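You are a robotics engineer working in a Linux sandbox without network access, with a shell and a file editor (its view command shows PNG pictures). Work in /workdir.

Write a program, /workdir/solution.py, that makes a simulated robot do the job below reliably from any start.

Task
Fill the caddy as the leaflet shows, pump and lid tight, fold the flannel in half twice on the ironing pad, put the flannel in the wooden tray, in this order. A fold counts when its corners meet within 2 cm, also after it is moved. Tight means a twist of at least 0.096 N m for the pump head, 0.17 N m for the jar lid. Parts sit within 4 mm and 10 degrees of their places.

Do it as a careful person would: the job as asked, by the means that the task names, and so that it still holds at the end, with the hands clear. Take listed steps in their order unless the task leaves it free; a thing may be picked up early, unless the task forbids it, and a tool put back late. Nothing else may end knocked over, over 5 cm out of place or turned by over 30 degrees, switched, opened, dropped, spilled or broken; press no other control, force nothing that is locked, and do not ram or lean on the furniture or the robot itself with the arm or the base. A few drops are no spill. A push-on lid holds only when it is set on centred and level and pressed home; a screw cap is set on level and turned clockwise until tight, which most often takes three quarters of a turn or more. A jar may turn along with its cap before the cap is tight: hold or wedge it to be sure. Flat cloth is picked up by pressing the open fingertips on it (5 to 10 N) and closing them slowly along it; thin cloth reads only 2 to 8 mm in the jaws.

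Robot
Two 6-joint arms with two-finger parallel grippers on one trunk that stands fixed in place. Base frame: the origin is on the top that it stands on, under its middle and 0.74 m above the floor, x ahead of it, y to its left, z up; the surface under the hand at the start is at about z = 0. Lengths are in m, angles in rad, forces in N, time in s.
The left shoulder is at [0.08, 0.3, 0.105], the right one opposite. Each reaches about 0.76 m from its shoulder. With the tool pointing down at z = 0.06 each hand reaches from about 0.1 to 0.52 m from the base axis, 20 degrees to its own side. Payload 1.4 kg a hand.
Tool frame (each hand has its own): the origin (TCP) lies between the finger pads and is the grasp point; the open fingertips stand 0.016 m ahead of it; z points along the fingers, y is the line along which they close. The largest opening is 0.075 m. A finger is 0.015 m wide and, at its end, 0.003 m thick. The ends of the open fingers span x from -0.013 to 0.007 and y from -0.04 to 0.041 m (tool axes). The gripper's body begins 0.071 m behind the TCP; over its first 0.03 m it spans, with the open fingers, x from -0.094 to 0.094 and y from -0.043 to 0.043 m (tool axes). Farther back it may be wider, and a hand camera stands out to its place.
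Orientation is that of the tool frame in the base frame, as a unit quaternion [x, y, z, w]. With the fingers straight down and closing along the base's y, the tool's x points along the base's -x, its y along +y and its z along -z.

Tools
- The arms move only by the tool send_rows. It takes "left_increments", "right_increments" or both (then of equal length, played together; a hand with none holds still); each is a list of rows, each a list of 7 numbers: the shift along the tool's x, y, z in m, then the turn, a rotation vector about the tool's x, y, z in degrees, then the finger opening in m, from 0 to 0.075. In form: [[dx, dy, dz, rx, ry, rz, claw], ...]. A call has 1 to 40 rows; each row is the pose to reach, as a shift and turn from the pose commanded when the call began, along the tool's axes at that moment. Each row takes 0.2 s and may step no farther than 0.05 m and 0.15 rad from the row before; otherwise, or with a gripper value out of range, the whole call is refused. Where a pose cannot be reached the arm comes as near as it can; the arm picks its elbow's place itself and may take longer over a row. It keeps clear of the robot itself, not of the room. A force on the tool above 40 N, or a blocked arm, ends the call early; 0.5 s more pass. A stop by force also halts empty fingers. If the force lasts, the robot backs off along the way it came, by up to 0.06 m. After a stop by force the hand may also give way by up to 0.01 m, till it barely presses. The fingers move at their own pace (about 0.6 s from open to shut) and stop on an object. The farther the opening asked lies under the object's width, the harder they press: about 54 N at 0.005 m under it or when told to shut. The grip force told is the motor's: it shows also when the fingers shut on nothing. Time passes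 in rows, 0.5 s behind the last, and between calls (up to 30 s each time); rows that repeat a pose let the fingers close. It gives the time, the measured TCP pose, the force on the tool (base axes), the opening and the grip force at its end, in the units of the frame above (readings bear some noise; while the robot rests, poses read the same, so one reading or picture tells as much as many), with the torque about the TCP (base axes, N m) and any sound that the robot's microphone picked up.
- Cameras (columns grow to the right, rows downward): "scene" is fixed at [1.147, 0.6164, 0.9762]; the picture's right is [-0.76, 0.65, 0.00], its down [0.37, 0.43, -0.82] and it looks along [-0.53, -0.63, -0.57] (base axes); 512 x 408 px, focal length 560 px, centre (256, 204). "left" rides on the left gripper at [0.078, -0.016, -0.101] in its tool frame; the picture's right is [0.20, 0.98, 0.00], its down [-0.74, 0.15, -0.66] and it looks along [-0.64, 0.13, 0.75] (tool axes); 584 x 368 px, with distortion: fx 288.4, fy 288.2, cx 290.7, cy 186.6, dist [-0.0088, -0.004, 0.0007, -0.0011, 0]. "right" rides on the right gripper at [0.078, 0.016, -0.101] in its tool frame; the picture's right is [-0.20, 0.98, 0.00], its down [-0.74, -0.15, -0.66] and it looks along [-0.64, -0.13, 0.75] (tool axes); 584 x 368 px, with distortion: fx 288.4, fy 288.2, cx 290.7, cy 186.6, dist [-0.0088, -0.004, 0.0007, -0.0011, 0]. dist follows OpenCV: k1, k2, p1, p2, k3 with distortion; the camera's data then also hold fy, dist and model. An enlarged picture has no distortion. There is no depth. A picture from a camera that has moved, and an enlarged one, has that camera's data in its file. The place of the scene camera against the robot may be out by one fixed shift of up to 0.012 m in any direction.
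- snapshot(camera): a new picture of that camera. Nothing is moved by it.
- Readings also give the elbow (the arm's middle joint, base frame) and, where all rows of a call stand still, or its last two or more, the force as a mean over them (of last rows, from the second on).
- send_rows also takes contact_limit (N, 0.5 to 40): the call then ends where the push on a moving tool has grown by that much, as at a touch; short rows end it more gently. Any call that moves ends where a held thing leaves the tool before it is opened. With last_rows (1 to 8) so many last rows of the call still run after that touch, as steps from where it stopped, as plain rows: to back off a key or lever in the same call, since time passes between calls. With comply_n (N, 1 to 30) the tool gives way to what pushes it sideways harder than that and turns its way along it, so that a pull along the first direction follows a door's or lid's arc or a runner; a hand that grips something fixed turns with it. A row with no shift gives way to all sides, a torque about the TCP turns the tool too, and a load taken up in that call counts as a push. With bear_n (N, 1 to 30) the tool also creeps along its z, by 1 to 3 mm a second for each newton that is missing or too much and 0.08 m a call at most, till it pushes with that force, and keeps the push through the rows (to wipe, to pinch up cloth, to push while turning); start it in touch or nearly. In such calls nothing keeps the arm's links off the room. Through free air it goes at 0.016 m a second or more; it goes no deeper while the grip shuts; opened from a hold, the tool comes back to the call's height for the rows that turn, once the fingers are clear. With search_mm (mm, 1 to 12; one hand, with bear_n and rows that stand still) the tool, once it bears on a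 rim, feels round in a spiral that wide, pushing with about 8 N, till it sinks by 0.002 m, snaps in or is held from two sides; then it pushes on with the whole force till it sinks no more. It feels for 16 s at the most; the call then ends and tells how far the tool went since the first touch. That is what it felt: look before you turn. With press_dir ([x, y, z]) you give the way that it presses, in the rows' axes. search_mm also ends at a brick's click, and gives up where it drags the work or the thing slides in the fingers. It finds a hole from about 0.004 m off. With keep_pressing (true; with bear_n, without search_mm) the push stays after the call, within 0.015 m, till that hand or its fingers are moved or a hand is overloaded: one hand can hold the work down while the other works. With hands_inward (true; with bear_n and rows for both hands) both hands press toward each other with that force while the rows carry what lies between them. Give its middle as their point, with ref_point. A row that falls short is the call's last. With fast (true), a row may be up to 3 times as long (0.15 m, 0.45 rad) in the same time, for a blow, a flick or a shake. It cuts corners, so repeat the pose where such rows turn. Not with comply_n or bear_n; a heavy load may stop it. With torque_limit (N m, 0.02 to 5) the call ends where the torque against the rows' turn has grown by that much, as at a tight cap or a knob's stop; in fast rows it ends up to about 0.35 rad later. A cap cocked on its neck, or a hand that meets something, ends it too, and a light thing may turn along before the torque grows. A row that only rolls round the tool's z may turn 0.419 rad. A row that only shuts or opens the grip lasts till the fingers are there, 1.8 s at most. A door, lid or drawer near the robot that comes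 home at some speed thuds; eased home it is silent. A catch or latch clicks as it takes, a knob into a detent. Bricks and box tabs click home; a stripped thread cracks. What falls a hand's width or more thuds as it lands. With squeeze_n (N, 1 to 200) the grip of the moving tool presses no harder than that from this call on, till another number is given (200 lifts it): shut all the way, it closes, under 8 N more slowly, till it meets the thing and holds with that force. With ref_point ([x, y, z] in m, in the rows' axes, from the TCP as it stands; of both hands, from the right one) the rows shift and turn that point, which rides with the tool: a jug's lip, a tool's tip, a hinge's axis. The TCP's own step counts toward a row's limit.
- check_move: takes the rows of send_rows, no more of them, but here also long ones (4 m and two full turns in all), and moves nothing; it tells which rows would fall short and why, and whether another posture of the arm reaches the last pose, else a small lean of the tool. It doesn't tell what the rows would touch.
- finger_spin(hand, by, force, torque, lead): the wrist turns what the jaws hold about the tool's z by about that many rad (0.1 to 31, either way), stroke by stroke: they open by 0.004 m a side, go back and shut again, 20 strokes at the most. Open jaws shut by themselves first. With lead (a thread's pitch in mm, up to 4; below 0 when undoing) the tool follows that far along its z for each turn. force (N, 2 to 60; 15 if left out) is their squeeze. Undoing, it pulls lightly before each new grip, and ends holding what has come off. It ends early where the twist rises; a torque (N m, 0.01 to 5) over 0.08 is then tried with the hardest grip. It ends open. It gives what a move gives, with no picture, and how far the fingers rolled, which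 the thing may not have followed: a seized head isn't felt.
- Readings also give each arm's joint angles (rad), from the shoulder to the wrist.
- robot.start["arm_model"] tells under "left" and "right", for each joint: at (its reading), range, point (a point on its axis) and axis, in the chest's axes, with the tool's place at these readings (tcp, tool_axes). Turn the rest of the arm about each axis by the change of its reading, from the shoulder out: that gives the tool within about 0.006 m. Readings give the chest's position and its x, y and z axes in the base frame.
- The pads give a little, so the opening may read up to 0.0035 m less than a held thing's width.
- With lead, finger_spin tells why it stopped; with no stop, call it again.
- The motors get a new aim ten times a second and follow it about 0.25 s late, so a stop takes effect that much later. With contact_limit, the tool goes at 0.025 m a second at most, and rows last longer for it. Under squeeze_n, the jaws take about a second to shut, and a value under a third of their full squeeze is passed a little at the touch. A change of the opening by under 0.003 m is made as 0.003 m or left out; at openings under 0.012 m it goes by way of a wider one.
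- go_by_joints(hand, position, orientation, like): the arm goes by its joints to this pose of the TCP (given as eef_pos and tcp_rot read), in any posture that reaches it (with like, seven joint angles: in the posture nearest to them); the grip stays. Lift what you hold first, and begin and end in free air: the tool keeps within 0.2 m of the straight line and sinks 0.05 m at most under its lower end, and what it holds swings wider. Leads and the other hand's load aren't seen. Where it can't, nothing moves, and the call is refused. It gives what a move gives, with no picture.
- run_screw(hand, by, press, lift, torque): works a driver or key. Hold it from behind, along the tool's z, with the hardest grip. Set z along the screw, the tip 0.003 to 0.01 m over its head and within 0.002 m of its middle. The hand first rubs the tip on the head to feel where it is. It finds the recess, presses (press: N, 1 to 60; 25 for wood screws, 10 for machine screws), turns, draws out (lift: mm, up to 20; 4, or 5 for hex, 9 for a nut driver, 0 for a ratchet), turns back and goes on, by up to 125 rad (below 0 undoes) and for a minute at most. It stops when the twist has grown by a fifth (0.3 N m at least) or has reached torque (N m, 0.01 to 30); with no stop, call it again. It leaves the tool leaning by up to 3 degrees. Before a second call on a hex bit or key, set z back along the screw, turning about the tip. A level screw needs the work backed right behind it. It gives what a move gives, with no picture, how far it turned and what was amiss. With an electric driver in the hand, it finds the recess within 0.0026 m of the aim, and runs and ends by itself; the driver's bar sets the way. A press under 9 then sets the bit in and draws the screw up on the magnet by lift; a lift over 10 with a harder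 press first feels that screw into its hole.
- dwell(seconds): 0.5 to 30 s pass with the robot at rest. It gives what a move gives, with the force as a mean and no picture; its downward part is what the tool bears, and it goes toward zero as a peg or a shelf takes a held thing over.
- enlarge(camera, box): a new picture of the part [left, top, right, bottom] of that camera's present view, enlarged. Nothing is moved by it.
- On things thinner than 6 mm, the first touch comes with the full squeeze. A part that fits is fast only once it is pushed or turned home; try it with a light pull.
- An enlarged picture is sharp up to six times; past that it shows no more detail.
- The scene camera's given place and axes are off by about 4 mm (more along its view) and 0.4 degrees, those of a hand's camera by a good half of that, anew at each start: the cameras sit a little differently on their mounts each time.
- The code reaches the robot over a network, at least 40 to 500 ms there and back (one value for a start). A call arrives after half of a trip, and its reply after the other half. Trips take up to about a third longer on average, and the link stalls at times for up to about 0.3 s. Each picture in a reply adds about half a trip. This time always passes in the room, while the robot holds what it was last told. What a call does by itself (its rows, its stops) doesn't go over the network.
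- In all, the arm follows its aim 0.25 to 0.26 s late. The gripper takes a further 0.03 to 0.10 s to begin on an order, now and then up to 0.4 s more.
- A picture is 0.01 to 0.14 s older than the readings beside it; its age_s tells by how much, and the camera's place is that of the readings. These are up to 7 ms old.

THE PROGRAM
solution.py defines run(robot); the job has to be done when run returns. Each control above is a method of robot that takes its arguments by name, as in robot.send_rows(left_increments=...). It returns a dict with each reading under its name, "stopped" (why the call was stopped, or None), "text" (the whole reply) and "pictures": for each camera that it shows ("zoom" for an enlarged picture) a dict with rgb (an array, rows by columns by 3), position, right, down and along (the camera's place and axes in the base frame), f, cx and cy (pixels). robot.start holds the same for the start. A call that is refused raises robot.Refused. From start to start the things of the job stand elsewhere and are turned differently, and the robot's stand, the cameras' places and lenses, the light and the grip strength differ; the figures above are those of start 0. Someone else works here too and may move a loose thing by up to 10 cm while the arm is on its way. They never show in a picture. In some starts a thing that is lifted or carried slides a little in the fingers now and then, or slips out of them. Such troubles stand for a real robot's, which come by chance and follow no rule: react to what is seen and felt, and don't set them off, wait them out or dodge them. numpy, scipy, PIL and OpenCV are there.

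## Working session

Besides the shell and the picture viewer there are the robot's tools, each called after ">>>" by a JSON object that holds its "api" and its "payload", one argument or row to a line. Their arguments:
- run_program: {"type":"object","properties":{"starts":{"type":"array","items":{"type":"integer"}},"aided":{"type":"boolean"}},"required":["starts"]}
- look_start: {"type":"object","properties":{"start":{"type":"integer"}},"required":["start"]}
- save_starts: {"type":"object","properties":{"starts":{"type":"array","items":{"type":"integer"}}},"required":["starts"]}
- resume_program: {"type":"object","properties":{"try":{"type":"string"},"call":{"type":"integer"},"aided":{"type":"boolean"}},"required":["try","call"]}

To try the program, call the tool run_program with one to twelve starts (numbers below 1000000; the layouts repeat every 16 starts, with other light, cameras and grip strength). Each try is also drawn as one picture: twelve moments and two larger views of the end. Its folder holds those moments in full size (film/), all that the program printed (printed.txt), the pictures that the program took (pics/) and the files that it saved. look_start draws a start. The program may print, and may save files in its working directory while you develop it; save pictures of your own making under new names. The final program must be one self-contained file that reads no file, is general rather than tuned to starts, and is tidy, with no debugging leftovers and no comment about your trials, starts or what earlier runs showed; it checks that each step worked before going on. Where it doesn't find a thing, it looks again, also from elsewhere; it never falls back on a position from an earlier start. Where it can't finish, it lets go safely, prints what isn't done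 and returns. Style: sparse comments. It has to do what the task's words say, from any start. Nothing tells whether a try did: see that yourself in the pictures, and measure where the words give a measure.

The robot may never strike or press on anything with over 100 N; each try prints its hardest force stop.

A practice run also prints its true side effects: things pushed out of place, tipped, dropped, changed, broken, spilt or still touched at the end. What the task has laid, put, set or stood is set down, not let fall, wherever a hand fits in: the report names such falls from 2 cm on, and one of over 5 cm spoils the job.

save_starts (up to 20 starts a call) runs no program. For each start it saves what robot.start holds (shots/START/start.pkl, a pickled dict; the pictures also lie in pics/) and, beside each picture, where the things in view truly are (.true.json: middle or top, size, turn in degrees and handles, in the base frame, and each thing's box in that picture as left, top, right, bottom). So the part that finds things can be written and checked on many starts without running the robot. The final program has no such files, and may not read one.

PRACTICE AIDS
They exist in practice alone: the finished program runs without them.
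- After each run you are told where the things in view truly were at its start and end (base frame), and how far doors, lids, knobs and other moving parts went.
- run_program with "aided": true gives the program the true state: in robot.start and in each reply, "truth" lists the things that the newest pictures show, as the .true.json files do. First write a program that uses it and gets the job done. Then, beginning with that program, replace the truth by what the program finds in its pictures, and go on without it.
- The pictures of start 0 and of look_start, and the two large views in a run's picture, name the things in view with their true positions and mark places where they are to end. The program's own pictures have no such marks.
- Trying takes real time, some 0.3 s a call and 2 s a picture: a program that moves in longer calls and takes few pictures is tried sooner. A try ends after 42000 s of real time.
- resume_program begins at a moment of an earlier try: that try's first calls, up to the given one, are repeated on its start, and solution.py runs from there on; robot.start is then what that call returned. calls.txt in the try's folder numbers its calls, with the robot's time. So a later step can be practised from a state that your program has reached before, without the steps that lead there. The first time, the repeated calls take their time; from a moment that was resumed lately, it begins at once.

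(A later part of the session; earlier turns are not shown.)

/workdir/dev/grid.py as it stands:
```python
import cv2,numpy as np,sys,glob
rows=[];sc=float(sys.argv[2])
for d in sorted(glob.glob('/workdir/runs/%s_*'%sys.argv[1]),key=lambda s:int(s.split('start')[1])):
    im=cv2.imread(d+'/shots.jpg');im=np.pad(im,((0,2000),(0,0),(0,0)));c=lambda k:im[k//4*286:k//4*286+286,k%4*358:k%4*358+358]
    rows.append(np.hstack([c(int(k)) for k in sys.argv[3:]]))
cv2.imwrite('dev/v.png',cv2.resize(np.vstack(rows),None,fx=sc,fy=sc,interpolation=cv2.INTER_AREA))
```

>>> {"api": "run_program", "payload": {
  "starts": [0,1,2,3,4,5,6,7,8,9,10,11],
  "aided": true
}}

```text
start 0: the program ran to its end; ended at 112 s after 63 calls; force stops 0; side effects: none; picture: runs/017_start0/film.png
truly, at the start (base frame, m): dispenser bottle middle [0.331, -0.718, 0.049], turned 115.0 degrees; hand cream jar middle [0.336, -0.536, 0.021], turned 95.0 degrees; tealight holder middle [0.423, -0.653, 0.017], turned 89.0 degrees; red tealight middle [0.422, -0.572, 0.008], turned 62.0 degrees; amber glass shade middle [0.423, -0.491, 0.028], turned 89.0 degrees; soap dish middle [0.496, -0.669, 0.008], turned -173.0 degrees; slatted soap rest middle [0.335, -0.472, 0.008], turned 90.0 degrees; honey soap middle [0.495, -0.511, 0.011], turned 171.0 degrees; pump head middle [0.351, -0.62, 0.051], turned 95.0 degrees; jar lid middle [0.415, -0.771, 0.007], turned 91.0 degrees; flannel middle [0.324, -0.249, 0.025], its own corners [[0.48, -0.384, 0.026], [0.459, -0.103, 0.027], [0.176, -0.119, 0.025], [0.197, -0.4, 0.025]], 100% lying open; ironing pad top [0.325, -0.25, 0.022], turned 92.0 degrees; wooden tray top [0.231, 0.061, 0.005], turned 82.0 degrees; bamboo caddy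 middle [0.23, -0.615, 0.009], turned 90.0 degrees; caddy leaflet middle [0.059, -0.654, 0.133], turned 90.0 degrees; pump block middle [0.344, -0.621, 0.027], turned 95.0 degrees
truly, at the end (base frame, m): dispenser bottle middle [0.331, -0.718, 0.049], turned 115.0 degrees; hand cream jar middle [0.336, -0.536, 0.021], turned 95.0 degrees; tealight holder middle [0.423, -0.653, 0.017], turned 89.0 degrees; red tealight middle [0.422, -0.572, 0.008], turned 62.0 degrees; amber glass shade middle [0.423, -0.491, 0.028], turned 89.0 degrees; soap dish middle [0.496, -0.669, 0.008], turned -173.0 degrees; slatted soap rest middle [0.335, -0.472, 0.008], turned 90.0 degrees; honey soap middle [0.495, -0.511, 0.011], turned 171.0 degrees; pump head middle [0.351, -0.62, 0.051], turned 95.0 degrees; jar lid middle [0.415, -0.771, 0.007], turned 91.0 degrees; flannel middle [0.2, 0.063, 0.025], its own corners [[0.159, 0.0, 0.039], [0.167, -0.001, 0.024], [0.129, 0.025, 0.033], [0.159, 0.0, 0.008]], 26% lying open; ironing pad top [0.325, -0.25, 0.022], turned 92.0 degrees; wooden tray top [0.231, 0.061, 0.005], turned 82.0 degrees; wooden tray middle [0.231, 0.061, 0.015], turned 82.0 degrees; ironing pad middle [0.325, -0.25, 0.011], turned 92.0 degrees

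start 1: the program ran to its end; ended at 106 s after 64 calls; force stops 0; side effects: none; picture: runs/017_start1/film.png
truly, at the start (base frame, m): dispenser bottle middle [0.283, -0.778, 0.049], turned 113.0 degrees; hand cream jar middle [0.275, -0.604, 0.021], turned 82.0 degrees; tealight holder middle [0.37, -0.695, 0.017], turned 90.0 degrees; red tealight middle [0.434, -0.636, 0.008], turned 73.0 degrees; amber glass shade middle [0.367, -0.556, 0.028], turned 75.0 degrees; soap dish middle [0.455, -0.785, 0.008], turned 179.0 degrees; slatted soap rest middle [0.285, -0.522, 0.008], turned 90.0 degrees; honey soap middle [0.448, -0.557, 0.011], turned -158.0 degrees; pump head middle [0.301, -0.697, 0.051], turned 98.0 degrees; jar lid middle [0.382, -0.774, 0.007], turned 91.0 degrees; flannel middle [0.297, -0.3, 0.025], its own corners [[0.462, -0.425, 0.026], [0.424, -0.146, 0.027], [0.142, -0.18, 0.025], [0.181, -0.459, 0.025]], 100% lying open; ironing pad top [0.299, -0.301, 0.022], turned 95.0 degrees; wooden tray top [0.23, 0.028, 0.005], turned 89.0 degrees; bamboo caddy middle [0.18, -0.665, 0.009], turned 90.0 degrees; caddy leaflet middle [-0.06, -0.607, 0.133], turned 81.0 degrees; pump block middle [0.295, -0.698, 0.027], turned 98.0 degrees
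truly, at the end (base frame, m): dispenser bottle middle [0.283, -0.778, 0.049], turned 113.0 degrees; hand cream jar middle [0.275, -0.604, 0.021], turned 82.0 degrees; tealight holder middle [0.37, -0.695, 0.017], turned 90.0 degrees; red tealight middle [0.434, -0.636, 0.008], turned 73.0 degrees; amber glass shade middle [0.367, -0.556, 0.028], turned 75.0 degrees; soap dish middle [0.455, -0.785, 0.008], turned 179.0 degrees; slatted soap rest middle [0.285, -0.522, 0.008], turned 90.0 degrees; honey soap middle [0.448, -0.557, 0.011], turned -158.0 degrees; pump head middle [0.301, -0.697, 0.051], turned 98.0 degrees; jar lid middle [0.382, -0.774, 0.007], turned 91.0 degrees; flannel middle [0.174, -0.005, 0.029], its own corners [[0.138, -0.09, 0.038], [0.238, -0.068, 0.008], [0.104, -0.05, 0.022], [0.137, -0.066, 0.021]], 27% lying open; ironing pad top [0.299, -0.301, 0.022], turned 95.0 degrees; wooden tray top [0.23, 0.028, 0.005], turned 89.0 degrees; wooden tray middle [0.23, 0.028, 0.015], turned 89.0 degrees; ironing pad middle [0.299, -0.301, 0.011], turned 95.0 degrees

start 2: the program ran to its end; ended at 117 s after 64 calls; force stops 0; side effects: none; picture: runs/017_start2/film.png
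truly, at the start (base frame, m): dispenser bottle middle [0.325, -0.729, 0.049], turned 102.0 degrees; hand cream jar middle [0.349, -0.558, 0.021], turned 85.0 degrees; tealight holder middle [0.42, -0.645, 0.017], turned 90.0 degrees; red tealight middle [0.42, -0.585, 0.008], turned 90.0 degrees; amber glass shade middle [0.433, -0.519, 0.028], turned 72.0 degrees; soap dish middle [0.504, -0.678, 0.008], turned 171.0 degrees; slatted soap rest middle [0.344, -0.487, 0.008], turned 85.0 degrees; honey soap middle [0.51, -0.549, 0.011], turned -178.0 degrees; pump head middle [0.345, -0.637, 0.051], turned 105.0 degrees; jar lid middle [0.416, -0.758, 0.007], turned 69.0 degrees; flannel middle [0.319, -0.263, 0.025], its own corners [[0.473, -0.4, 0.026], [0.458, -0.119, 0.027], [0.174, -0.13, 0.025], [0.19, -0.411, 0.025]], 100% lying open; ironing pad top [0.321, -0.264, 0.022], turned 91.0 degrees; wooden tray top [0.23, 0.053, 0.005], turned 79.0 degrees; bamboo caddy middle [0.23, -0.615, 0.009], turned 90.0 degrees; pump block middle [0.339, -0.638, 0.027], turned 105.0 degrees; caddy leaflet middle [-0.012, -0.643, 0.133], turned 91.0 degrees
truly, at the end (base frame, m): dispenser bottle middle [0.325, -0.729, 0.049], turned 102.0 degrees; hand cream jar middle [0.349, -0.558, 0.021], turned 85.0 degrees; tealight holder middle [0.42, -0.645, 0.017], turned 90.0 degrees; red tealight middle [0.42, -0.585, 0.008], turned 90.0 degrees; amber glass shade middle [0.433, -0.519, 0.028], turned 72.0 degrees; soap dish middle [0.504, -0.678, 0.008], turned 171.0 degrees; slatted soap rest middle [0.344, -0.487, 0.008], turned 85.0 degrees; honey soap middle [0.51, -0.549, 0.011], turned -178.0 degrees; pump head middle [0.345, -0.637, 0.051], turned 105.0 degrees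; jar lid middle [0.416, -0.758, 0.007], turned 69.0 degrees; flannel middle [0.207, 0.04, 0.018], its own corners [[0.121, 0.006, 0.013], [0.135, -0.014, 0.021], [0.136, 0.007, 0.028], [0.128, -0.014, 0.008]], 28% lying open; ironing pad top [0.321, -0.264, 0.022], turned 91.0 degrees; wooden tray top [0.23, 0.053, 0.005], turned 79.0 degrees; wooden tray middle [0.23, 0.053, 0.015], turned 79.0 degrees; ironing pad middle [0.321, -0.264, 0.011], turned 91.0 degrees

start 3: the program ran to its end; ended at 106 s after 63 calls; force stops 0; side effects: none; picture: runs/017_start3/film.png
truly, at the start (base frame, m): dispenser bottle middle [0.351, -0.719, 0.049], turned 86.0 degrees; hand cream jar middle [0.326, -0.539, 0.021], turned 94.0 degrees; tealight holder middle [0.42, -0.645, 0.017], turned 90.0 degrees; red tealight middle [0.42, -0.585, 0.008], turned 90.0 degrees; amber glass shade middle [0.429, -0.517, 0.028], turned 86.0 degrees; soap dish middle [0.497, -0.669, 0.008], turned 178.0 degrees; slatted soap rest middle [0.345, -0.467, 0.008], turned 88.0 degrees; honey soap middle [0.505, -0.552, 0.011], turned 168.0 degrees; pump head middle [0.342, -0.618, 0.051], turned 81.0 degrees; jar lid middle [0.448, -0.753, 0.007], turned 89.0 degrees; flannel middle [0.293, -0.262, 0.025], its own corners [[0.444, -0.402, 0.026], [0.434, -0.121, 0.027], [0.15, -0.127, 0.025], [0.16, -0.408, 0.025]], 100% lying open; ironing pad top [0.294, -0.263, 0.022], turned 90.0 degrees; wooden tray top [0.255, 0.064, 0.005], turned 81.0 degrees; bamboo caddy middle [0.23, -0.615, 0.009], turned 90.0 degrees; pump block middle [0.336, -0.617, 0.027], turned 81.0 degrees; caddy leaflet middle [-0.015, -0.64, 0.133], turned 81.0 degrees
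truly, at the end (base frame, m): dispenser bottle middle [0.351, -0.719, 0.049], turned 86.0 degrees; hand cream jar middle [0.326, -0.539, 0.021], turned 94.0 degrees; tealight holder middle [0.42, -0.645, 0.017], turned 90.0 degrees; red tealight middle [0.42, -0.585, 0.008], turned 90.0 degrees; amber glass shade middle [0.429, -0.517, 0.028], turned 86.0 degrees; soap dish middle [0.497, -0.669, 0.008], turned 178.0 degrees; slatted soap rest middle [0.345, -0.467, 0.008], turned 88.0 degrees; honey soap middle [0.505, -0.552, 0.011], turned 168.0 degrees; pump head middle [0.342, -0.618, 0.051], turned 81.0 degrees; jar lid middle [0.448, -0.753, 0.007], turned 89.0 degrees; flannel middle [0.227, 0.056, 0.026], its own corners [[0.165, 0.072, 0.019], [0.176, 0.002, 0.037], [0.147, 0.045, 0.046], [0.201, -0.031, 0.038]], 27% lying open; ironing pad top [0.294, -0.263, 0.022], turned 90.0 degrees; wooden tray top [0.255, 0.064, 0.005], turned 81.0 degrees; wooden tray middle [0.255, 0.064, 0.015], turned 81.0 degrees; ironing pad middle [0.294, -0.263, 0.011], turned 90.0 degrees

start 4: the program ran to its end; ended at 120 s after 62 calls; force stops 0; side effects: none; picture: runs/017_start4/film.png
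truly, at the start (base frame, m): dispenser bottle middle [0.33, -0.739, 0.049], turned 98.0 degrees; hand cream jar middle [0.321, -0.55, 0.021], turned 84.0 degrees; tealight holder middle [0.414, -0.646, 0.017], turned 94.0 degrees; red tealight middle [0.411, -0.562, 0.008], turned 96.0 degrees; amber glass shade middle [0.42, -0.48, 0.028], turned 79.0 degrees; soap dish middle [0.501, -0.695, 0.008], turned 161.0 degrees; slatted soap rest middle [0.335, -0.472, 0.008], turned 90.0 degrees; honey soap middle [0.505, -0.492, 0.011], turned -162.0 degrees; pump head middle [0.339, -0.631, 0.051], turned 87.0 degrees; jar lid middle [0.413, -0.769, 0.007], turned 82.0 degrees; flannel middle [0.31, -0.254, 0.025], its own corners [[0.457, -0.399, 0.026], [0.455, -0.118, 0.027], [0.172, -0.114, 0.025], [0.173, -0.396, 0.025]], 100% lying open; ironing pad top [0.311, -0.255, 0.022], turned 88.0 degrees; wooden tray top [0.363, 0.072, 0.005], turned 78.0 degrees; bamboo caddy middle [0.23, -0.615, 0.009], turned 90.0 degrees; caddy leaflet middle [0.022, -0.671, 0.133], turned 99.0 degrees; pump block middle [0.333, -0.63, 0.027], turned 87.0 degrees
truly, at the end (base frame, m): dispenser bottle middle [0.33, -0.739, 0.049], turned 98.0 degrees; hand cream jar middle [0.321, -0.55, 0.021], turned 84.0 degrees; tealight holder middle [0.414, -0.646, 0.017], turned 94.0 degrees; red tealight middle [0.411, -0.562, 0.008], turned 96.0 degrees; amber glass shade middle [0.42, -0.48, 0.028], turned 79.0 degrees; soap dish middle [0.501, -0.695, 0.008], turned 161.0 degrees; slatted soap rest middle [0.335, -0.472, 0.008], turned 90.0 degrees; honey soap middle [0.505, -0.492, 0.011], turned -162.0 degrees; pump head middle [0.339, -0.631, 0.051], turned 87.0 degrees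; jar lid middle [0.413, -0.769, 0.007], turned 82.0 degrees; flannel middle [0.314, 0.076, 0.026], its own corners [[0.304, 0.018, 0.018], [0.282, 0.007, 0.019], [0.229, 0.091, 0.011], [0.253, 0.011, 0.008]], 27% lying open; ironing pad top [0.311, -0.255, 0.022], turned 88.0 degrees; wooden tray top [0.363, 0.072, 0.005], turned 78.0 degrees; wooden tray middle [0.363, 0.072, 0.015], turned 78.0 degrees; ironing pad middle [0.311, -0.255, 0.011], turned 88.0 degrees

start 5: the program ran to its end; ended at 117 s after 63 calls; force stops 0; side effects: none; picture: runs/017_start5/film.png
truly, at the start (base frame, m): dispenser bottle middle [0.344, -0.704, 0.049], turned 110.0 degrees; hand cream jar middle [0.33, -0.542, 0.021], turned 86.0 degrees; tealight holder middle [0.422, -0.648, 0.017], turned 89.0 degrees; red tealight middle [0.437, -0.567, 0.008], turned 52.0 degrees; amber glass shade middle [0.429, -0.47, 0.028], turned 73.0 degrees; soap dish middle [0.502, -0.695, 0.008], turned -170.0 degrees; slatted soap rest middle [0.338, -0.457, 0.008], turned 84.0 degrees; honey soap middle [0.513, -0.497, 0.011], turned 167.0 degrees; pump head middle [0.348, -0.619, 0.051], turned 93.0 degrees; jar lid middle [0.423, -0.746, 0.007], turned 97.0 degrees; flannel middle [0.309, -0.246, 0.025], its own corners [[0.465, -0.381, 0.026], [0.446, -0.101, 0.027], [0.162, -0.115, 0.025], [0.181, -0.396, 0.025]], 100% lying open; ironing pad top [0.31, -0.247, 0.022], turned 91.0 degrees; wooden tray top [0.295, 0.084, 0.005], turned 77.0 degrees; bamboo caddy middle [0.23, -0.615, 0.009], turned 90.0 degrees; pump block middle [0.342, -0.619, 0.027], turned 93.0 degrees; caddy leaflet middle [0.002, -0.656, 0.133], turned 100.0 degrees
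truly, at the end (base frame, m): dispenser bottle middle [0.344, -0.704, 0.049], turned 110.0 degrees; hand cream jar middle [0.33, -0.542, 0.021], turned 86.0 degrees; tealight holder middle [0.422, -0.648, 0.017], turned 89.0 degrees; red tealight middle [0.437, -0.567, 0.008], turned 52.0 degrees; amber glass shade middle [0.429, -0.47, 0.028], turned 73.0 degrees; soap dish middle [0.502, -0.695, 0.008], turned -170.0 degrees; slatted soap rest middle [0.338, -0.457, 0.008], turned 84.0 degrees; honey soap middle [0.513, -0.497, 0.011], turned 167.0 degrees; pump head middle [0.348, -0.619, 0.051], turned 93.0 degrees; jar lid middle [0.423, -0.746, 0.007], turned 97.0 degrees; flannel middle [0.278, 0.079, 0.018], its own corners [[0.189, 0.062, 0.01], [0.209, 0.029, 0.014], [0.213, 0.053, 0.026], [0.189, 0.025, 0.008]], 30% lying open; ironing pad top [0.31, -0.247, 0.022], turned 91.0 degrees; wooden tray top [0.295, 0.084, 0.005], turned 77.0 degrees; wooden tray middle [0.295, 0.084, 0.015], turned 77.0 degrees; ironing pad middle [0.31, -0.247, 0.011], turned 91.0 degrees

start 6: the program ran to its end; ended at 102 s after 63 calls; force stops 0; side effects: none; picture: runs/017_start6/film.png
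truly, at the start (base frame, m): dispenser bottle middle [0.325, -0.703, 0.049], turned 98.0 degrees; hand cream jar middle [0.335, -0.545, 0.021], turned 90.0 degrees; tealight holder middle [0.416, -0.648, 0.017], turned 94.0 degrees; red tealight middle [0.46, -0.57, 0.008], turned 87.0 degrees; amber glass shade middle [0.431, -0.503, 0.028], turned 94.0 degrees; soap dish middle [0.505, -0.705, 0.008], turned -176.0 degrees; slatted soap rest middle [0.351, -0.48, 0.008], turned 89.0 degrees; honey soap middle [0.505, -0.487, 0.011], turned -163.0 degrees; pump head middle [0.327, -0.621, 0.051], turned 89.0 degrees; jar lid middle [0.415, -0.758, 0.007], turned 102.0 degrees; flannel middle [0.305, -0.259, 0.025], its own corners [[0.457, -0.4, 0.026], [0.447, -0.119, 0.027], [0.163, -0.124, 0.025], [0.173, -0.405, 0.025]], 100% lying open; ironing pad top [0.307, -0.261, 0.022], turned 90.0 degrees; wooden tray top [0.304, 0.09, 0.005], turned 118.0 degrees; bamboo caddy middle [0.23, -0.615, 0.009], turned 90.0 degrees; pump block middle [0.321, -0.621, 0.027], turned 89.0 degrees; caddy leaflet middle [0.065, -0.688, 0.133], turned 89.0 degrees
truly, at the end (base frame, m): dispenser bottle middle [0.325, -0.703, 0.049], turned 98.0 degrees; hand cream jar middle [0.335, -0.545, 0.021], turned 90.0 degrees; tealight holder middle [0.416, -0.648, 0.017], turned 94.0 degrees; red tealight middle [0.46, -0.57, 0.008], turned 87.0 degrees; amber glass shade middle [0.431, -0.503, 0.028], turned 94.0 degrees; soap dish middle [0.505, -0.705, 0.008], turned -176.0 degrees; slatted soap rest middle [0.351, -0.48, 0.008], turned 89.0 degrees; honey soap middle [0.505, -0.487, 0.011], turned -163.0 degrees; pump head middle [0.327, -0.621, 0.051], turned 89.0 degrees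; jar lid middle [0.415, -0.758, 0.007], turned 102.0 degrees; flannel middle [0.288, 0.085, 0.025], its own corners [[0.3, 0.013, 0.033], [0.32, 0.013, 0.028], [0.256, 0.019, 0.03], [0.278, 0.012, 0.008]], 25% lying open; ironing pad top [0.307, -0.26, 0.022], turned 90.0 degrees; wooden tray top [0.304, 0.09, 0.005], turned 118.0 degrees; wooden tray middle [0.304, 0.09, 0.015], turned 118.0 degrees; ironing pad middle [0.307, -0.26, 0.011], turned 90.0 degrees

start 7: the program ran to its end; ended at 107 s after 63 calls; force stops 0; side effects: none; picture: runs/017_start7/film.png
truly, at the start (base frame, m): dispenser bottle middle [0.333, -0.716, 0.049], turned 86.0 degrees; hand cream jar middle [0.352, -0.552, 0.021], turned 91.0 degrees; tealight holder middle [0.409, -0.647, 0.017], turned 85.0 degrees; red tealight middle [0.414, -0.581, 0.008], turned 95.0 degrees; amber glass shade middle [0.431, -0.51, 0.028], turned 100.0 degrees; soap dish middle [0.496, -0.726, 0.008], turned 179.0 degrees; slatted soap rest middle [0.351, -0.488, 0.008], turned 92.0 degrees; honey soap middle [0.514, -0.53, 0.011], turned 173.0 degrees; pump head middle [0.327, -0.627, 0.051], turned 90.0 degrees; jar lid middle [0.41, -0.717, 0.007], turned 90.0 degrees; flannel middle [0.294, -0.261, 0.025], its own corners [[0.449, -0.398, 0.026], [0.432, -0.117, 0.027], [0.149, -0.129, 0.025], [0.165, -0.41, 0.025]], 100% lying open; ironing pad top [0.295, -0.262, 0.022], turned 91.0 degrees; wooden tray top [0.348, 0.072, 0.005], turned 123.0 degrees; bamboo caddy middle [0.23, -0.615, 0.009], turned 90.0 degrees; pump block middle [0.321, -0.627, 0.027], turned 90.0 degrees; caddy leaflet middle [0.011, -0.652, 0.133], turned 90.0 degrees
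truly, at the end (base frame, m): dispenser bottle middle [0.333, -0.716, 0.049], turned 86.0 degrees; hand cream jar middle [0.352, -0.552, 0.021], turned 91.0 degrees; tealight holder middle [0.409, -0.647, 0.017], turned 85.0 degrees; red tealight middle [0.414, -0.581, 0.008], turned 95.0 degrees; amber glass shade middle [0.431, -0.51, 0.028], turned 100.0 degrees; soap dish middle [0.496, -0.726, 0.008], turned 179.0 degrees; slatted soap rest middle [0.351, -0.488, 0.008], turned 92.0 degrees; honey soap middle [0.514, -0.53, 0.011], turned 173.0 degrees; pump head middle [0.327, -0.627, 0.051], turned 90.0 degrees; jar lid middle [0.41, -0.717, 0.007], turned 90.0 degrees; flannel middle [0.335, 0.063, 0.02], its own corners [[0.358, -0.001, 0.015], [0.37, -0.01, 0.022], [0.292, 0.003, 0.014], [0.299, -0.014, 0.008]], 27% lying open; ironing pad top [0.295, -0.262, 0.022], turned 91.0 degrees; wooden tray top [0.348, 0.072, 0.005], turned 123.0 degrees; wooden tray middle [0.348, 0.072, 0.015], turned 123.0 degrees; ironing pad middle [0.295, -0.262, 0.011], turned 91.0 degrees

start 8: the program ran to its end; ended at 104 s after 64 calls; force stops 0; side effects: none; picture: runs/017_start8/film.png
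truly, at the start (base frame, m): dispenser bottle middle [0.334, -0.735, 0.049], turned 72.0 degrees; hand cream jar middle [0.324, -0.549, 0.021], turned 89.0 degrees; tealight holder middle [0.42, -0.645, 0.017], turned 90.0 degrees; red tealight middle [0.389, -0.557, 0.008], turned 92.0 degrees; amber glass shade middle [0.503, -0.478, 0.028], turned 102.0 degrees; soap dish middle [0.5, -0.672, 0.008], turned -174.0 degrees; slatted soap rest middle [0.368, -0.467, 0.008], turned 83.0 degrees; honey soap middle [0.499, -0.572, 0.011], turned 177.0 degrees; pump head middle [0.338, -0.639, 0.051], turned 97.0 degrees; jar lid middle [0.447, -0.761, 0.007], turned 76.0 degrees; flannel middle [0.331, -0.259, 0.025], its own corners [[0.482, -0.399, 0.026], [0.472, -0.118, 0.027], [0.188, -0.123, 0.025], [0.198, -0.405, 0.025]], 100% lying open; ironing pad top [0.332, -0.26, 0.022], turned 90.0 degrees; wooden tray top [0.367, 0.056, 0.005], turned 73.0 degrees; bamboo caddy middle [0.23, -0.615, 0.009], turned 90.0 degrees; caddy leaflet middle [0.011, -0.67, 0.133], turned 95.0 degrees; pump block middle [0.332, -0.639, 0.027], turned 97.0 degrees
truly, at the end (base frame, m): dispenser bottle middle [0.334, -0.735, 0.049], turned 72.0 degrees; hand cream jar middle [0.324, -0.549, 0.021], turned 89.0 degrees; tealight holder middle [0.42, -0.645, 0.017], turned 90.0 degrees; red tealight middle [0.389, -0.557, 0.008], turned 92.0 degrees; amber glass shade middle [0.503, -0.478, 0.028], turned 102.0 degrees; soap dish middle [0.5, -0.672, 0.008], turned -174.0 degrees; slatted soap rest middle [0.368, -0.467, 0.008], turned 83.0 degrees; honey soap middle [0.499, -0.572, 0.011], turned 177.0 degrees; pump head middle [0.338, -0.639, 0.051], turned 97.0 degrees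; jar lid middle [0.447, -0.761, 0.007], turned 76.0 degrees; flannel middle [0.373, 0.052, 0.022], its own corners [[0.347, 0.054, 0.015], [0.311, 0.009, 0.01], [0.312, 0.022, 0.018], [0.319, 0.002, 0.008]], 26% lying open; ironing pad top [0.332, -0.26, 0.022], turned 90.0 degrees; wooden tray top [0.367, 0.056, 0.005], turned 73.0 degrees; wooden tray middle [0.367, 0.056, 0.015], turned 73.0 degrees; ironing pad middle [0.332, -0.26, 0.011], turned 90.0 degrees

start 9: the program ran to its end; ended at 114 s after 71 calls; force stops 0; side effects: none; picture: runs/017_start9/film.png
truly, at the start (base frame, m): dispenser bottle middle [0.281, -0.802, 0.049], turned 83.0 degrees; hand cream jar middle [0.271, -0.609, 0.021], turned 88.0 degrees; tealight holder middle [0.365, -0.698, 0.017], turned 89.0 degrees; red tealight middle [0.369, -0.622, 0.008], turned 78.0 degrees; amber glass shade middle [0.383, -0.537, 0.028], turned 81.0 degrees; soap dish middle [0.45, -0.766, 0.008], turned 173.0 degrees; slatted soap rest middle [0.281, -0.537, 0.008], turned 84.0 degrees; honey soap middle [0.441, -0.649, 0.011], turned 157.0 degrees; pump head middle [0.292, -0.682, 0.051], turned 92.0 degrees; jar lid middle [0.369, -0.805, 0.007], turned 70.0 degrees; flannel middle [0.312, -0.304, 0.025], its own corners [[0.474, -0.432, 0.026], [0.442, -0.153, 0.027], [0.159, -0.181, 0.025], [0.191, -0.46, 0.025]], 100% lying open; ironing pad top [0.313, -0.305, 0.022], turned 94.0 degrees; wooden tray top [0.19, 0.039, 0.005], turned 94.0 degrees; bamboo caddy middle [0.18, -0.665, 0.009], turned 90.0 degrees; caddy leaflet middle [-0.083, -0.624, 0.133], turned 91.0 degrees; pump block middle [0.285, -0.682, 0.027], turned 92.0 degrees
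truly, at the end (base frame, m): dispenser bottle middle [0.281, -0.802, 0.049], turned 83.0 degrees; hand cream jar middle [0.271, -0.609, 0.021], turned 88.0 degrees; tealight holder middle [0.365, -0.698, 0.017], turned 89.0 degrees; red tealight middle [0.369, -0.622, 0.008], turned 78.0 degrees; amber glass shade middle [0.383, -0.537, 0.028], turned 81.0 degrees; soap dish middle [0.45, -0.766, 0.008], turned 173.0 degrees; slatted soap rest middle [0.281, -0.537, 0.008], turned 84.0 degrees; honey soap middle [0.441, -0.649, 0.011], turned 157.0 degrees; pump head middle [0.292, -0.682, 0.051], turned 92.0 degrees; jar lid middle [0.369, -0.805, 0.007], turned 70.0 degrees; flannel middle [0.158, 0.028, 0.028], its own corners [[0.146, -0.061, 0.008], [0.208, -0.01, 0.008], [0.094, 0.025, 0.016], [0.123, 0.011, 0.008]], 25% lying open; ironing pad top [0.313, -0.305, 0.022], turned 94.0 degrees; wooden tray middle [0.19, 0.039, 0.015], turned 94.0 degrees; ironing pad middle [0.313, -0.305, 0.011], turned 94.0 degrees

start 10: the program ran to its end; ended at 98 s after 62 calls; force stops 0; side effects: none; picture: runs/017_start10/film.png
truly, at the start (base frame, m): dispenser bottle middle [0.279, -0.804, 0.049], turned 103.0 degrees; hand cream jar middle [0.3, -0.628, 0.021], turned 100.0 degrees; tealight holder middle [0.37, -0.695, 0.017], turned 90.0 degrees; red tealight middle [0.432, -0.601, 0.008], turned 97.0 degrees; amber glass shade middle [0.373, -0.519, 0.028], turned 116.0 degrees; soap dish middle [0.449, -0.786, 0.008], turned -176.0 degrees; slatted soap rest middle [0.285, -0.504, 0.008], turned 93.0 degrees; honey soap middle [0.456, -0.527, 0.011], turned -179.0 degrees; pump head middle [0.29, -0.717, 0.051], turned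 106.0 degrees; jar lid middle [0.376, -0.803, 0.007], turned 87.0 degrees; flannel middle [0.322, -0.287, 0.025], its own corners [[0.473, -0.428, 0.026], [0.463, -0.147, 0.027], [0.179, -0.151, 0.025], [0.189, -0.433, 0.025]], 100% lying open; ironing pad top [0.323, -0.288, 0.022], turned 90.0 degrees; wooden tray top [0.339, 0.036, 0.005], turned 94.0 degrees; bamboo caddy middle [0.18, -0.665, 0.009], turned 90.0 degrees; caddy leaflet middle [-0.031, -0.724, 0.133], turned 90.0 degrees; pump block middle [0.284, -0.718, 0.027], turned 106.0 degrees
truly, at the end (base frame, m): dispenser bottle middle [0.279, -0.804, 0.049], turned 103.0 degrees; hand cream jar middle [0.3, -0.628, 0.021], turned 100.0 degrees; tealight holder middle [0.37, -0.695, 0.017], turned 90.0 degrees; red tealight middle [0.432, -0.601, 0.008], turned 97.0 degrees; amber glass shade middle [0.373, -0.519, 0.028], turned 116.0 degrees; soap dish middle [0.449, -0.786, 0.008], turned -176.0 degrees; slatted soap rest middle [0.285, -0.504, 0.008], turned 93.0 degrees; honey soap middle [0.456, -0.527, 0.011], turned -179.0 degrees; pump head middle [0.29, -0.717, 0.051], turned 106.0 degrees; jar lid middle [0.376, -0.803, 0.007], turned 87.0 degrees; flannel middle [0.331, 0.052, 0.024], its own corners [[0.249, -0.009, 0.01], [0.282, 0.01, 0.019], [0.284, 0.006, 0.072], [0.265, -0.022, 0.008]], 27% lying open; ironing pad top [0.323, -0.288, 0.022], turned 90.0 degrees; wooden tray middle [0.339, 0.036, 0.015], turned 94.0 degrees; ironing pad middle [0.323, -0.288, 0.011], turned 90.0 degrees

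start 11: the program ran to its end; ended at 106 s after 63 calls; force stops 0; side effects: none; picture: runs/017_start11/film.png
truly, at the start (base frame, m): dispenser bottle middle [0.325, -0.72, 0.049], turned 103.0 degrees; hand cream jar middle [0.332, -0.559, 0.021], turned 92.0 degrees; tealight holder middle [0.42, -0.645, 0.017], turned 90.0 degrees; red tealight middle [0.42, -0.585, 0.008], turned 90.0 degrees; amber glass shade middle [0.428, -0.519, 0.028], turned 86.0 degrees; soap dish middle [0.499, -0.674, 0.008], turned 168.0 degrees; slatted soap rest middle [0.342, -0.484, 0.008], turned 73.0 degrees; honey soap middle [0.509, -0.532, 0.011], turned 176.0 degrees; pump head middle [0.33, -0.64, 0.051], turned 94.0 degrees; jar lid middle [0.413, -0.727, 0.007], turned 91.0 degrees; flannel middle [0.331, -0.239, 0.025], its own corners [[0.479, -0.384, 0.026], [0.476, -0.102, 0.027], [0.192, -0.101, 0.025], [0.195, -0.382, 0.025]], 100% lying open; ironing pad top [0.332, -0.241, 0.022], turned 88.0 degrees; wooden tray top [0.266, 0.085, 0.005], turned 79.0 degrees; bamboo caddy middle [0.23, -0.615, 0.009], turned 90.0 degrees; caddy leaflet middle [0.048, -0.641, 0.133], turned 92.0 degrees; pump block middle [0.324, -0.641, 0.027], turned 94.0 degrees
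truly, at the end (base frame, m): dispenser bottle middle [0.325, -0.72, 0.049], turned 103.0 degrees; hand cream jar middle [0.332, -0.559, 0.021], turned 92.0 degrees; tealight holder middle [0.42, -0.645, 0.017], turned 90.0 degrees; red tealight middle [0.42, -0.585, 0.008], turned 90.0 degrees; amber glass shade middle [0.428, -0.519, 0.028], turned 86.0 degrees; soap dish middle [0.499, -0.674, 0.008], turned 168.0 degrees; slatted soap rest middle [0.342, -0.484, 0.008], turned 73.0 degrees; honey soap middle [0.509, -0.532, 0.011], turned 176.0 degrees; pump head middle [0.33, -0.64, 0.051], turned 94.0 degrees; jar lid middle [0.413, -0.727, 0.007], turned 91.0 degrees; flannel middle [0.255, 0.117, 0.023], its own corners [[0.199, 0.099, 0.014], [0.192, 0.076, 0.014], [0.191, 0.07, 0.024], [0.188, 0.055, 0.013]], 25% lying open; ironing pad top [0.332, -0.241, 0.022], turned 88.0 degrees; wooden tray top [0.266, 0.085, 0.005], turned 79.0 degrees; wooden tray middle [0.266, 0.085, 0.015], turned 79.0 degrees; ironing pad middle [0.332, -0.241, 0.011], turned 88.0 degrees
```

```bash
cd /workdir; for s in 0 1 2 3 4 5 6 7 8 9 10 11; do echo "$s $(grep -E '@ (FOLD1|FOLD2|pinched \[\[[-0-9]+,[-0-9]+,[-0-9]+\],\[[-0-9]+,[-0-9]+,[-0-9]+\],\[[-0-9]+,[-0-9]+,[-0-9]+\]\]|TRAY)' runs/017_start$s/log.txt | sed 's/^[^@]*@//' | tr '\n' ' ')"; done; for s in 0 1 2 3 4 5; do grep -E '@ (held|tip|right|left)' runs/017_start$s/log.txt | sed 's/^[^@]*@//' | tr '\n' ' '; echo; done; python dev/grid.py 017 0.55 1 2 3 4 5 6 9; python - <<'E'
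import cv2
im=cv2.imread('/workdir/dev/v.png');print(im.shape)
E
```

```text
0  FOLD1 [[51,-7,12],[61,-15,17]]  FOLD2 [[41,-10,8],[53,-19,10],[0,7,10]] 59  pinched [[41,35,13],[48,40,15],[-5,55,57]]  TRAY [[0,0,14],[8,0,-1],[-33,20,9]] 46 
1  FOLD1 [[50,-15,8],[247,-94,2]]  FOLD2 [[39,-11,14],[151,24,0],[57,211,0]] 223  pinched [[39,3,25],[125,38,23],[37,205,0]]  TRAY [[3,-24,14],[101,1,-17],[-33,15,-3]] 135 
2  FOLD1 [[59,0,31],[68,-6,17]]  FOLD2 [[-11,1,5],[-8,-9,15],[-8,7,22]] 16  pinched [[-9,-2,27],[-7,-9,23],[-5,24,60]]  TRAY [[-11,18,-12],[7,1,-4],[4,22,3]] 24 
3  FOLD1 [[52,-8,15],[64,-10,16]]  FOLD2 [[35,-12,8],[51,-15,8],[-3,16,6]] 62  pinched [[38,-1,37],[54,2,37],[13,17,36]]  TRAY [[-52,96,-6],[-30,29,13],[-65,66,21]] 109 
4  FOLD1 [[59,-2,18],[89,-9,12]]  FOLD2 [[72,-8,8],[67,-24,18],[-9,60,3]] 113  pinched [[53,33,5],[59,11,8],[-16,64,20]]  TRAY [[48,18,-7],[29,2,-6],[-40,73,-14]] 105 
5  FOLD1 [[66,3,26],[69,-6,12]]  FOLD2 [[-5,-2,5],[-1,-14,2],[-2,-4,20]] 14  pinched [[-20,12,37],[-14,3,31],[-23,32,68]]  TRAY [[-8,36,-15],[19,8,-11],[17,32,1]] 39 
6  FOLD1 [[55,-8,15],[79,-11,19]]  FOLD2 [[35,-9,11],[59,-19,9],[-9,13,6]] 75  pinched [[52,22,2],[72,-1,15],[12,24,34]]  TRAY [[20,-10,8],[37,-19,3],[-16,17,5]] 64 
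7  FOLD1 [[54,1,31],[81,-15,23]]  FOLD2 [[53,-5,8],[54,-23,14],[-14,16,3]] 78  pinched [[43,6,3],[44,-13,3],[-10,-1,19]]  TRAY [[57,-21,-10],[62,-35,-3],[3,18,-11]] 79 
8  FOLD1 [[63,-2,13],[70,-16,21]]  FOLD2 [[-19,6,0],[-9,-11,4],[-15,1,23]] 20  pinched [[-14,9,0],[-10,-12,0],[-9,5,2]]  TRAY [[12,58,-10],[-10,5,-15],[-12,17,-7]] 59 
9  FOLD1 [[47,-5,6],[245,-94,2]]  FOLD2 [[44,-5,4],[127,55,15],[-4,139,6]] 156  pinched [[30,16,16],[114,64,16],[-20,125,6]]  TRAY [[18,-73,-17],[83,-27,-17],[-28,16,-9]] 119 
10  FOLD1 [[-19,14,0],[-2,-4,8]]  FOLD2 [[-21,15,0],[-16,-18,15],[-17,17,24]] 35  pinched [[-21,19,4],[-13,20,18],[-3,71,58]]  TRAY [[-15,14,-15],[20,31,-6],[21,26,47]] 38 
11  FOLD1 [[27,8,6],[-2,-9,6]]  FOLD2 [[27,9,6],[30,-25,9],[25,-17,16]] 39  pinched [[7,8,6],[7,-25,7],[6,-11,15]]  TRAY [[3,45,-11],[0,21,-11],[0,15,-1]] 45 
 right at [0,0,-1] slope 1 drift [-16,-1,1] w 18.7  left at [1,-1,0] slope 2 drift [-18,-4,-1] w 17.6  held [50,49] [13,4]  tips [[0,0,6],[0,-2,5]] [6,3]  right at [-1,-1,-2] slope 5 drift [3,-25,2] w 22.7  held [57,25]  tip [2,4,10] 9  right at [1,-1,-8] slope 9 drift [-2,27,4] w 18.4 
 right at [0,0,-3] slope 2 drift [-19,-3,1] w 14.8  left at [0,-1,-5] slope 1 drift [-20,-4,0] w 10.5  held [57,48] [10,4]  tips [[4,-2,3],[1,0,2]] [6,0]  right at [0,-1,-9] slope 5 drift [5,-25,2] w 14.6  held [59,40]  tip [4,1,3] 3  right at [1,-1,-8] slope 9 drift [-3,20,-1] w 28.6 
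 right at [1,0,-2] slope 2 drift [-23,1,1] w 7.2  left at [-1,-1,1] slope 2 drift [-17,-5,1] w 6.4  held [55,51] [6,-5]  tips [[-2,1,5],[2,-5,6]] [5,4]  right at [1,0,-7] slope 4 drift [2,-28,2] w 16.1  held [58,56]  tip [3,0,6] 7  right at [0,0,-13] slope 9 drift [-1,25,3] w 28.2 
 right at [0,-1,-1] slope 2 drift [-19,1,1] w 13.9  left at [0,0,2] slope 2 drift [-18,-4,1] w 16.7  held [52,50] [18,0]  tips [[1,0,2],[0,-1,3]] [6,3]  right at [-1,0,-4] slope 5 drift [2,-26,1] w 20.8  held [57,25]  tip [2,4,9] 9  right at [0,0,-13] slope 9 drift [1,23,3] w 35.0 
 right at [0,0,-2] slope 2 drift [-18,0,1] w 19.2  left at [0,0,-6] slope 2 drift [-21,-4,1] w 17.7  held [47,52] [13,-7]  tips [[-1,2,2],[1,-8,6]] [4,3]  right at [0,1,0] slope 5 drift [1,-20,0] w 28.2  held [50,41]  tip [3,4,10] 9  right at [0,0,-10] slope 9 drift [2,30,2] w 21.3 
 right at [1,0,-1] slope 1 drift [-18,-1,1] w 17.7  left at [-1,1,-2] slope 2 drift [-22,-6,1] w 4.7  held [44,54] [-2,8]  tips [[0,-1,2],[2,-4,5]] [3,4]  right at [-1,0,-7] slope 5 drift [2,-25,2] w 20.5  held [56,55]  tip [0,-1,6] 7  right at [0,0,-14] slope 9 drift [0,29,3] w 18.9 
(1888, 1378, 3)
```

```bash
cd /workdir; python - <<'E'
import cv2,numpy as np
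rows=[]
for s in (0,2,5,8,10,11):
    im=cv2.imread('runs/017_start%d/shots.jpg'%s);c=lambda k:im[k//4*286:k//4*286+286,k%4*358:k%4*358+358]
    rows.append(np.hstack([c(k) for k in (0,1,2,4,5,6)]))
cv2.imwrite('dev/v.png',cv2.resize(np.vstack(rows),None,fx=.8,fy=.8,interpolation=cv2.INTER_AREA))
E
grep -v 'look#' runs/017_start0/log.txt | sed -n '8,40p' | cut -c1-260
```

```text
[11 22]    send_rows 7 {} r p[ 451.1 -374.3   50.3] F[ 0.4 -0.6  1.2] M[0.02 0.   0.02] w60.1 g0  
[12 23]    send_rows 1 {} r p[ 451.  -374.4   46.3] F[-0.7 -1.   0.6] M[ 0.03  0.03 -0.01] w60.1 g0  
[13 25]    send_rows 8 {'bear_n': 7, 'press_dir': [0.05, 0.01, 1.0], 'squeeze_n': 40} r p[ 450.7 -374.6   39.3] F[-1.7 -0.1  4.7] M[0.03 0.24 0.04] w60.1 g0  
[14 27]    send_rows 4 {'bear_n': 7, 'press_dir': [0.05, 0.0, 1.0]} r p[ 433.4 -376.1   40.1] F[ 3.8 -0.9  8.9] M[ 0.05  0.   -0.03] w18.7 g6  
[14 27] @ right at [0,0,-1] slope 1 drift [-16,-1,1] w 18.7
[15 32]    send_rows 19 {} l p[ 430.7 -103.5   81.2] F[ 4.1 -2.8  0.7] M[0.04 0.05 0.05] w60.1 g0  
[18 36]    send_rows 6 {} l p[ 432.9 -116.2   54. ] F[-2.   1.   0.2] M[0.02 0.04 0.  ] w60.1 g0  
[19 37]    send_rows 1 {} l p[ 432.1 -116.4   48.2] F[-7.1  5.2 -2.3] M[-0.02 -0.01 -0.02] w60.1 g0  
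[20 38]    send_rows 1 {} l p[ 433.4 -117.8   56.9] F[-3.5  3.  -0.1] M[ 0.   -0.02  0.01] w60.1 g0  
[21 40]    send_rows 8 {'bear_n': 7, 'press_dir': [0.53, 0.04, 0.84], 'squeeze_n': 40} l p[ 432.9 -118.4   45.8] F[ 2.4 -1.6  6. ] M[ 0.08  0.15 -0.02] w60.1 g0  
[22 42]    send_rows 4 {'bear_n': 7, 'press_dir': [0.55, 0.04, 0.84]} l p[ 414.5 -122.2   44.9] F[ 3.7 -2.2  2.8] M[-0.01 -0.08  0.  ] w17.6 g0  
[22 42] @ left at [1,-1,0] slope 2 drift [-18,-4,-1] w 17.6
[23 42] @ pinched [[427,-378,24],[424,-121,25],[177,-113,25],[199,-393,25]] top 0.04 0.95
[23 42] @ held [50,49] [13,4]
[24 44]    send_rows 3 {} l p[ 386.4 -124.5   47.1] F[-3.6  4.5 -1.7] M[-0.06 -0.1  -0.08] w3.2 g34 r p[ 405.9 -373.5   47.8] F[ 1.6 -0.3 -1.3] M[ 0.05 -0.11 -0.02] w5.8 g32  
[25 49]    send_rows 20 {} l p[ 231.4 -131.2   62.8] F[-4.9  7.3 -1.4] M[-0.03 -0.11  0.07] w2.9 g34 r p[ 254.4 -389.4   55. ] F[ 2.2 -0.9  2.2] M[ 0.06 -0.14  0.04] w5.8 g32  
[25 49] @ tips [[0,0,6],[0,-2,5]] [6,3]
[26 50]    send_rows 3 {} l p[ 229.  -130.4   68.1] F[-1.   2.5 -1.2] M[-0.02 -0.05 -0.03] w40.0 g0 r p[ 251.9 -390.3   56.5] F[ 1.2 -0.2  0.4] M[0.02 0.01 0.02] w40.0 g0  
[27 52]    send_rows 5 {} l p[ 214.6 -128.6  128.4] F[-4.1  7.  -3.9] M[-0.07 -0.07 -0.02] w40.0 g0 r p[ 232.7 -390.7  118.9] F[1.6 0.4 0.1] M[ 0.02 -0.02  0.02] w40.0 g0  
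[28 57]    send_rows 20 {} l p[258.1 290.3 136.2] F[ 2.9 -2.1  2.6] M[-0.04  0.05  0.01] w40.0 g0  
[29 57] @ fold1 [[250,-397,37],[237,-125,42],[176,-114,25],[199,-393,25]] top 0.05 0.52
[29 57] CKPT 29 
[29 57] @ FOLD1 [[51,-7,12],[61,-15,17]]
[30 62]    send_rows 20 {} r p[ 237.1 -142.2   84.5] F[-0.5 -0.6  0.6] M[-0.05  0.02  0.01] w69.8 g0  
[33 66]    send_rows 7 {} r p[ 237.8 -140.6   52.3] F[-0.3  0.4  0.7] M[-0.02 -0.04  0.01] w69.8 g0  
[34 66]    send_rows 1 {} r p[ 238.6 -141.1   50.2] F[-2.  -0.7 -1.2] M[-0.05  0.   -0.03] w69.8 g0  
[35 68]    send_rows 1 {} r p[ 238.8 -140.3   50.2] F[-0.6 -1.   0.3] M[-0.02 -0.02 -0.01] w69.8 g0  
[36 70]    send_rows 8 {'bear_n': 9, 'press_dir': [0.04, 0.07, 1.0], 'squeeze_n': 40} r p[ 238.6 -140.3   42.7] F[0.5 0.3 9.4] M[-0.33  0.04 -0.01] w69.8 g1  
[37 72]    send_rows 4 {'bear_n': 9, 'press_dir': [0.05, 0.07, 1.0]} r p[ 241.6 -166.6   44.5] F[-1.1  1.8 10.6] M[ 0.    0.08 -0.06] w22.7 g6  
[37 72] @ right at [-1,-1,-2] slope 5 drift [3,-25,2] w 22.7
[38 72] @ pinch2 25 [[251,-396,38],[247,-170,73],[187,-139,25],[199,-393,25]] top 0.074 0.47
[38 72] @ held [57,25]
[39 73]    send_rows 3 {} r p[ 243.2 -188.3   55.7] F[ 2.4  0.5 -0.5] M[ 0.13 -0.05 -0.05] w9.4 g36  
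```

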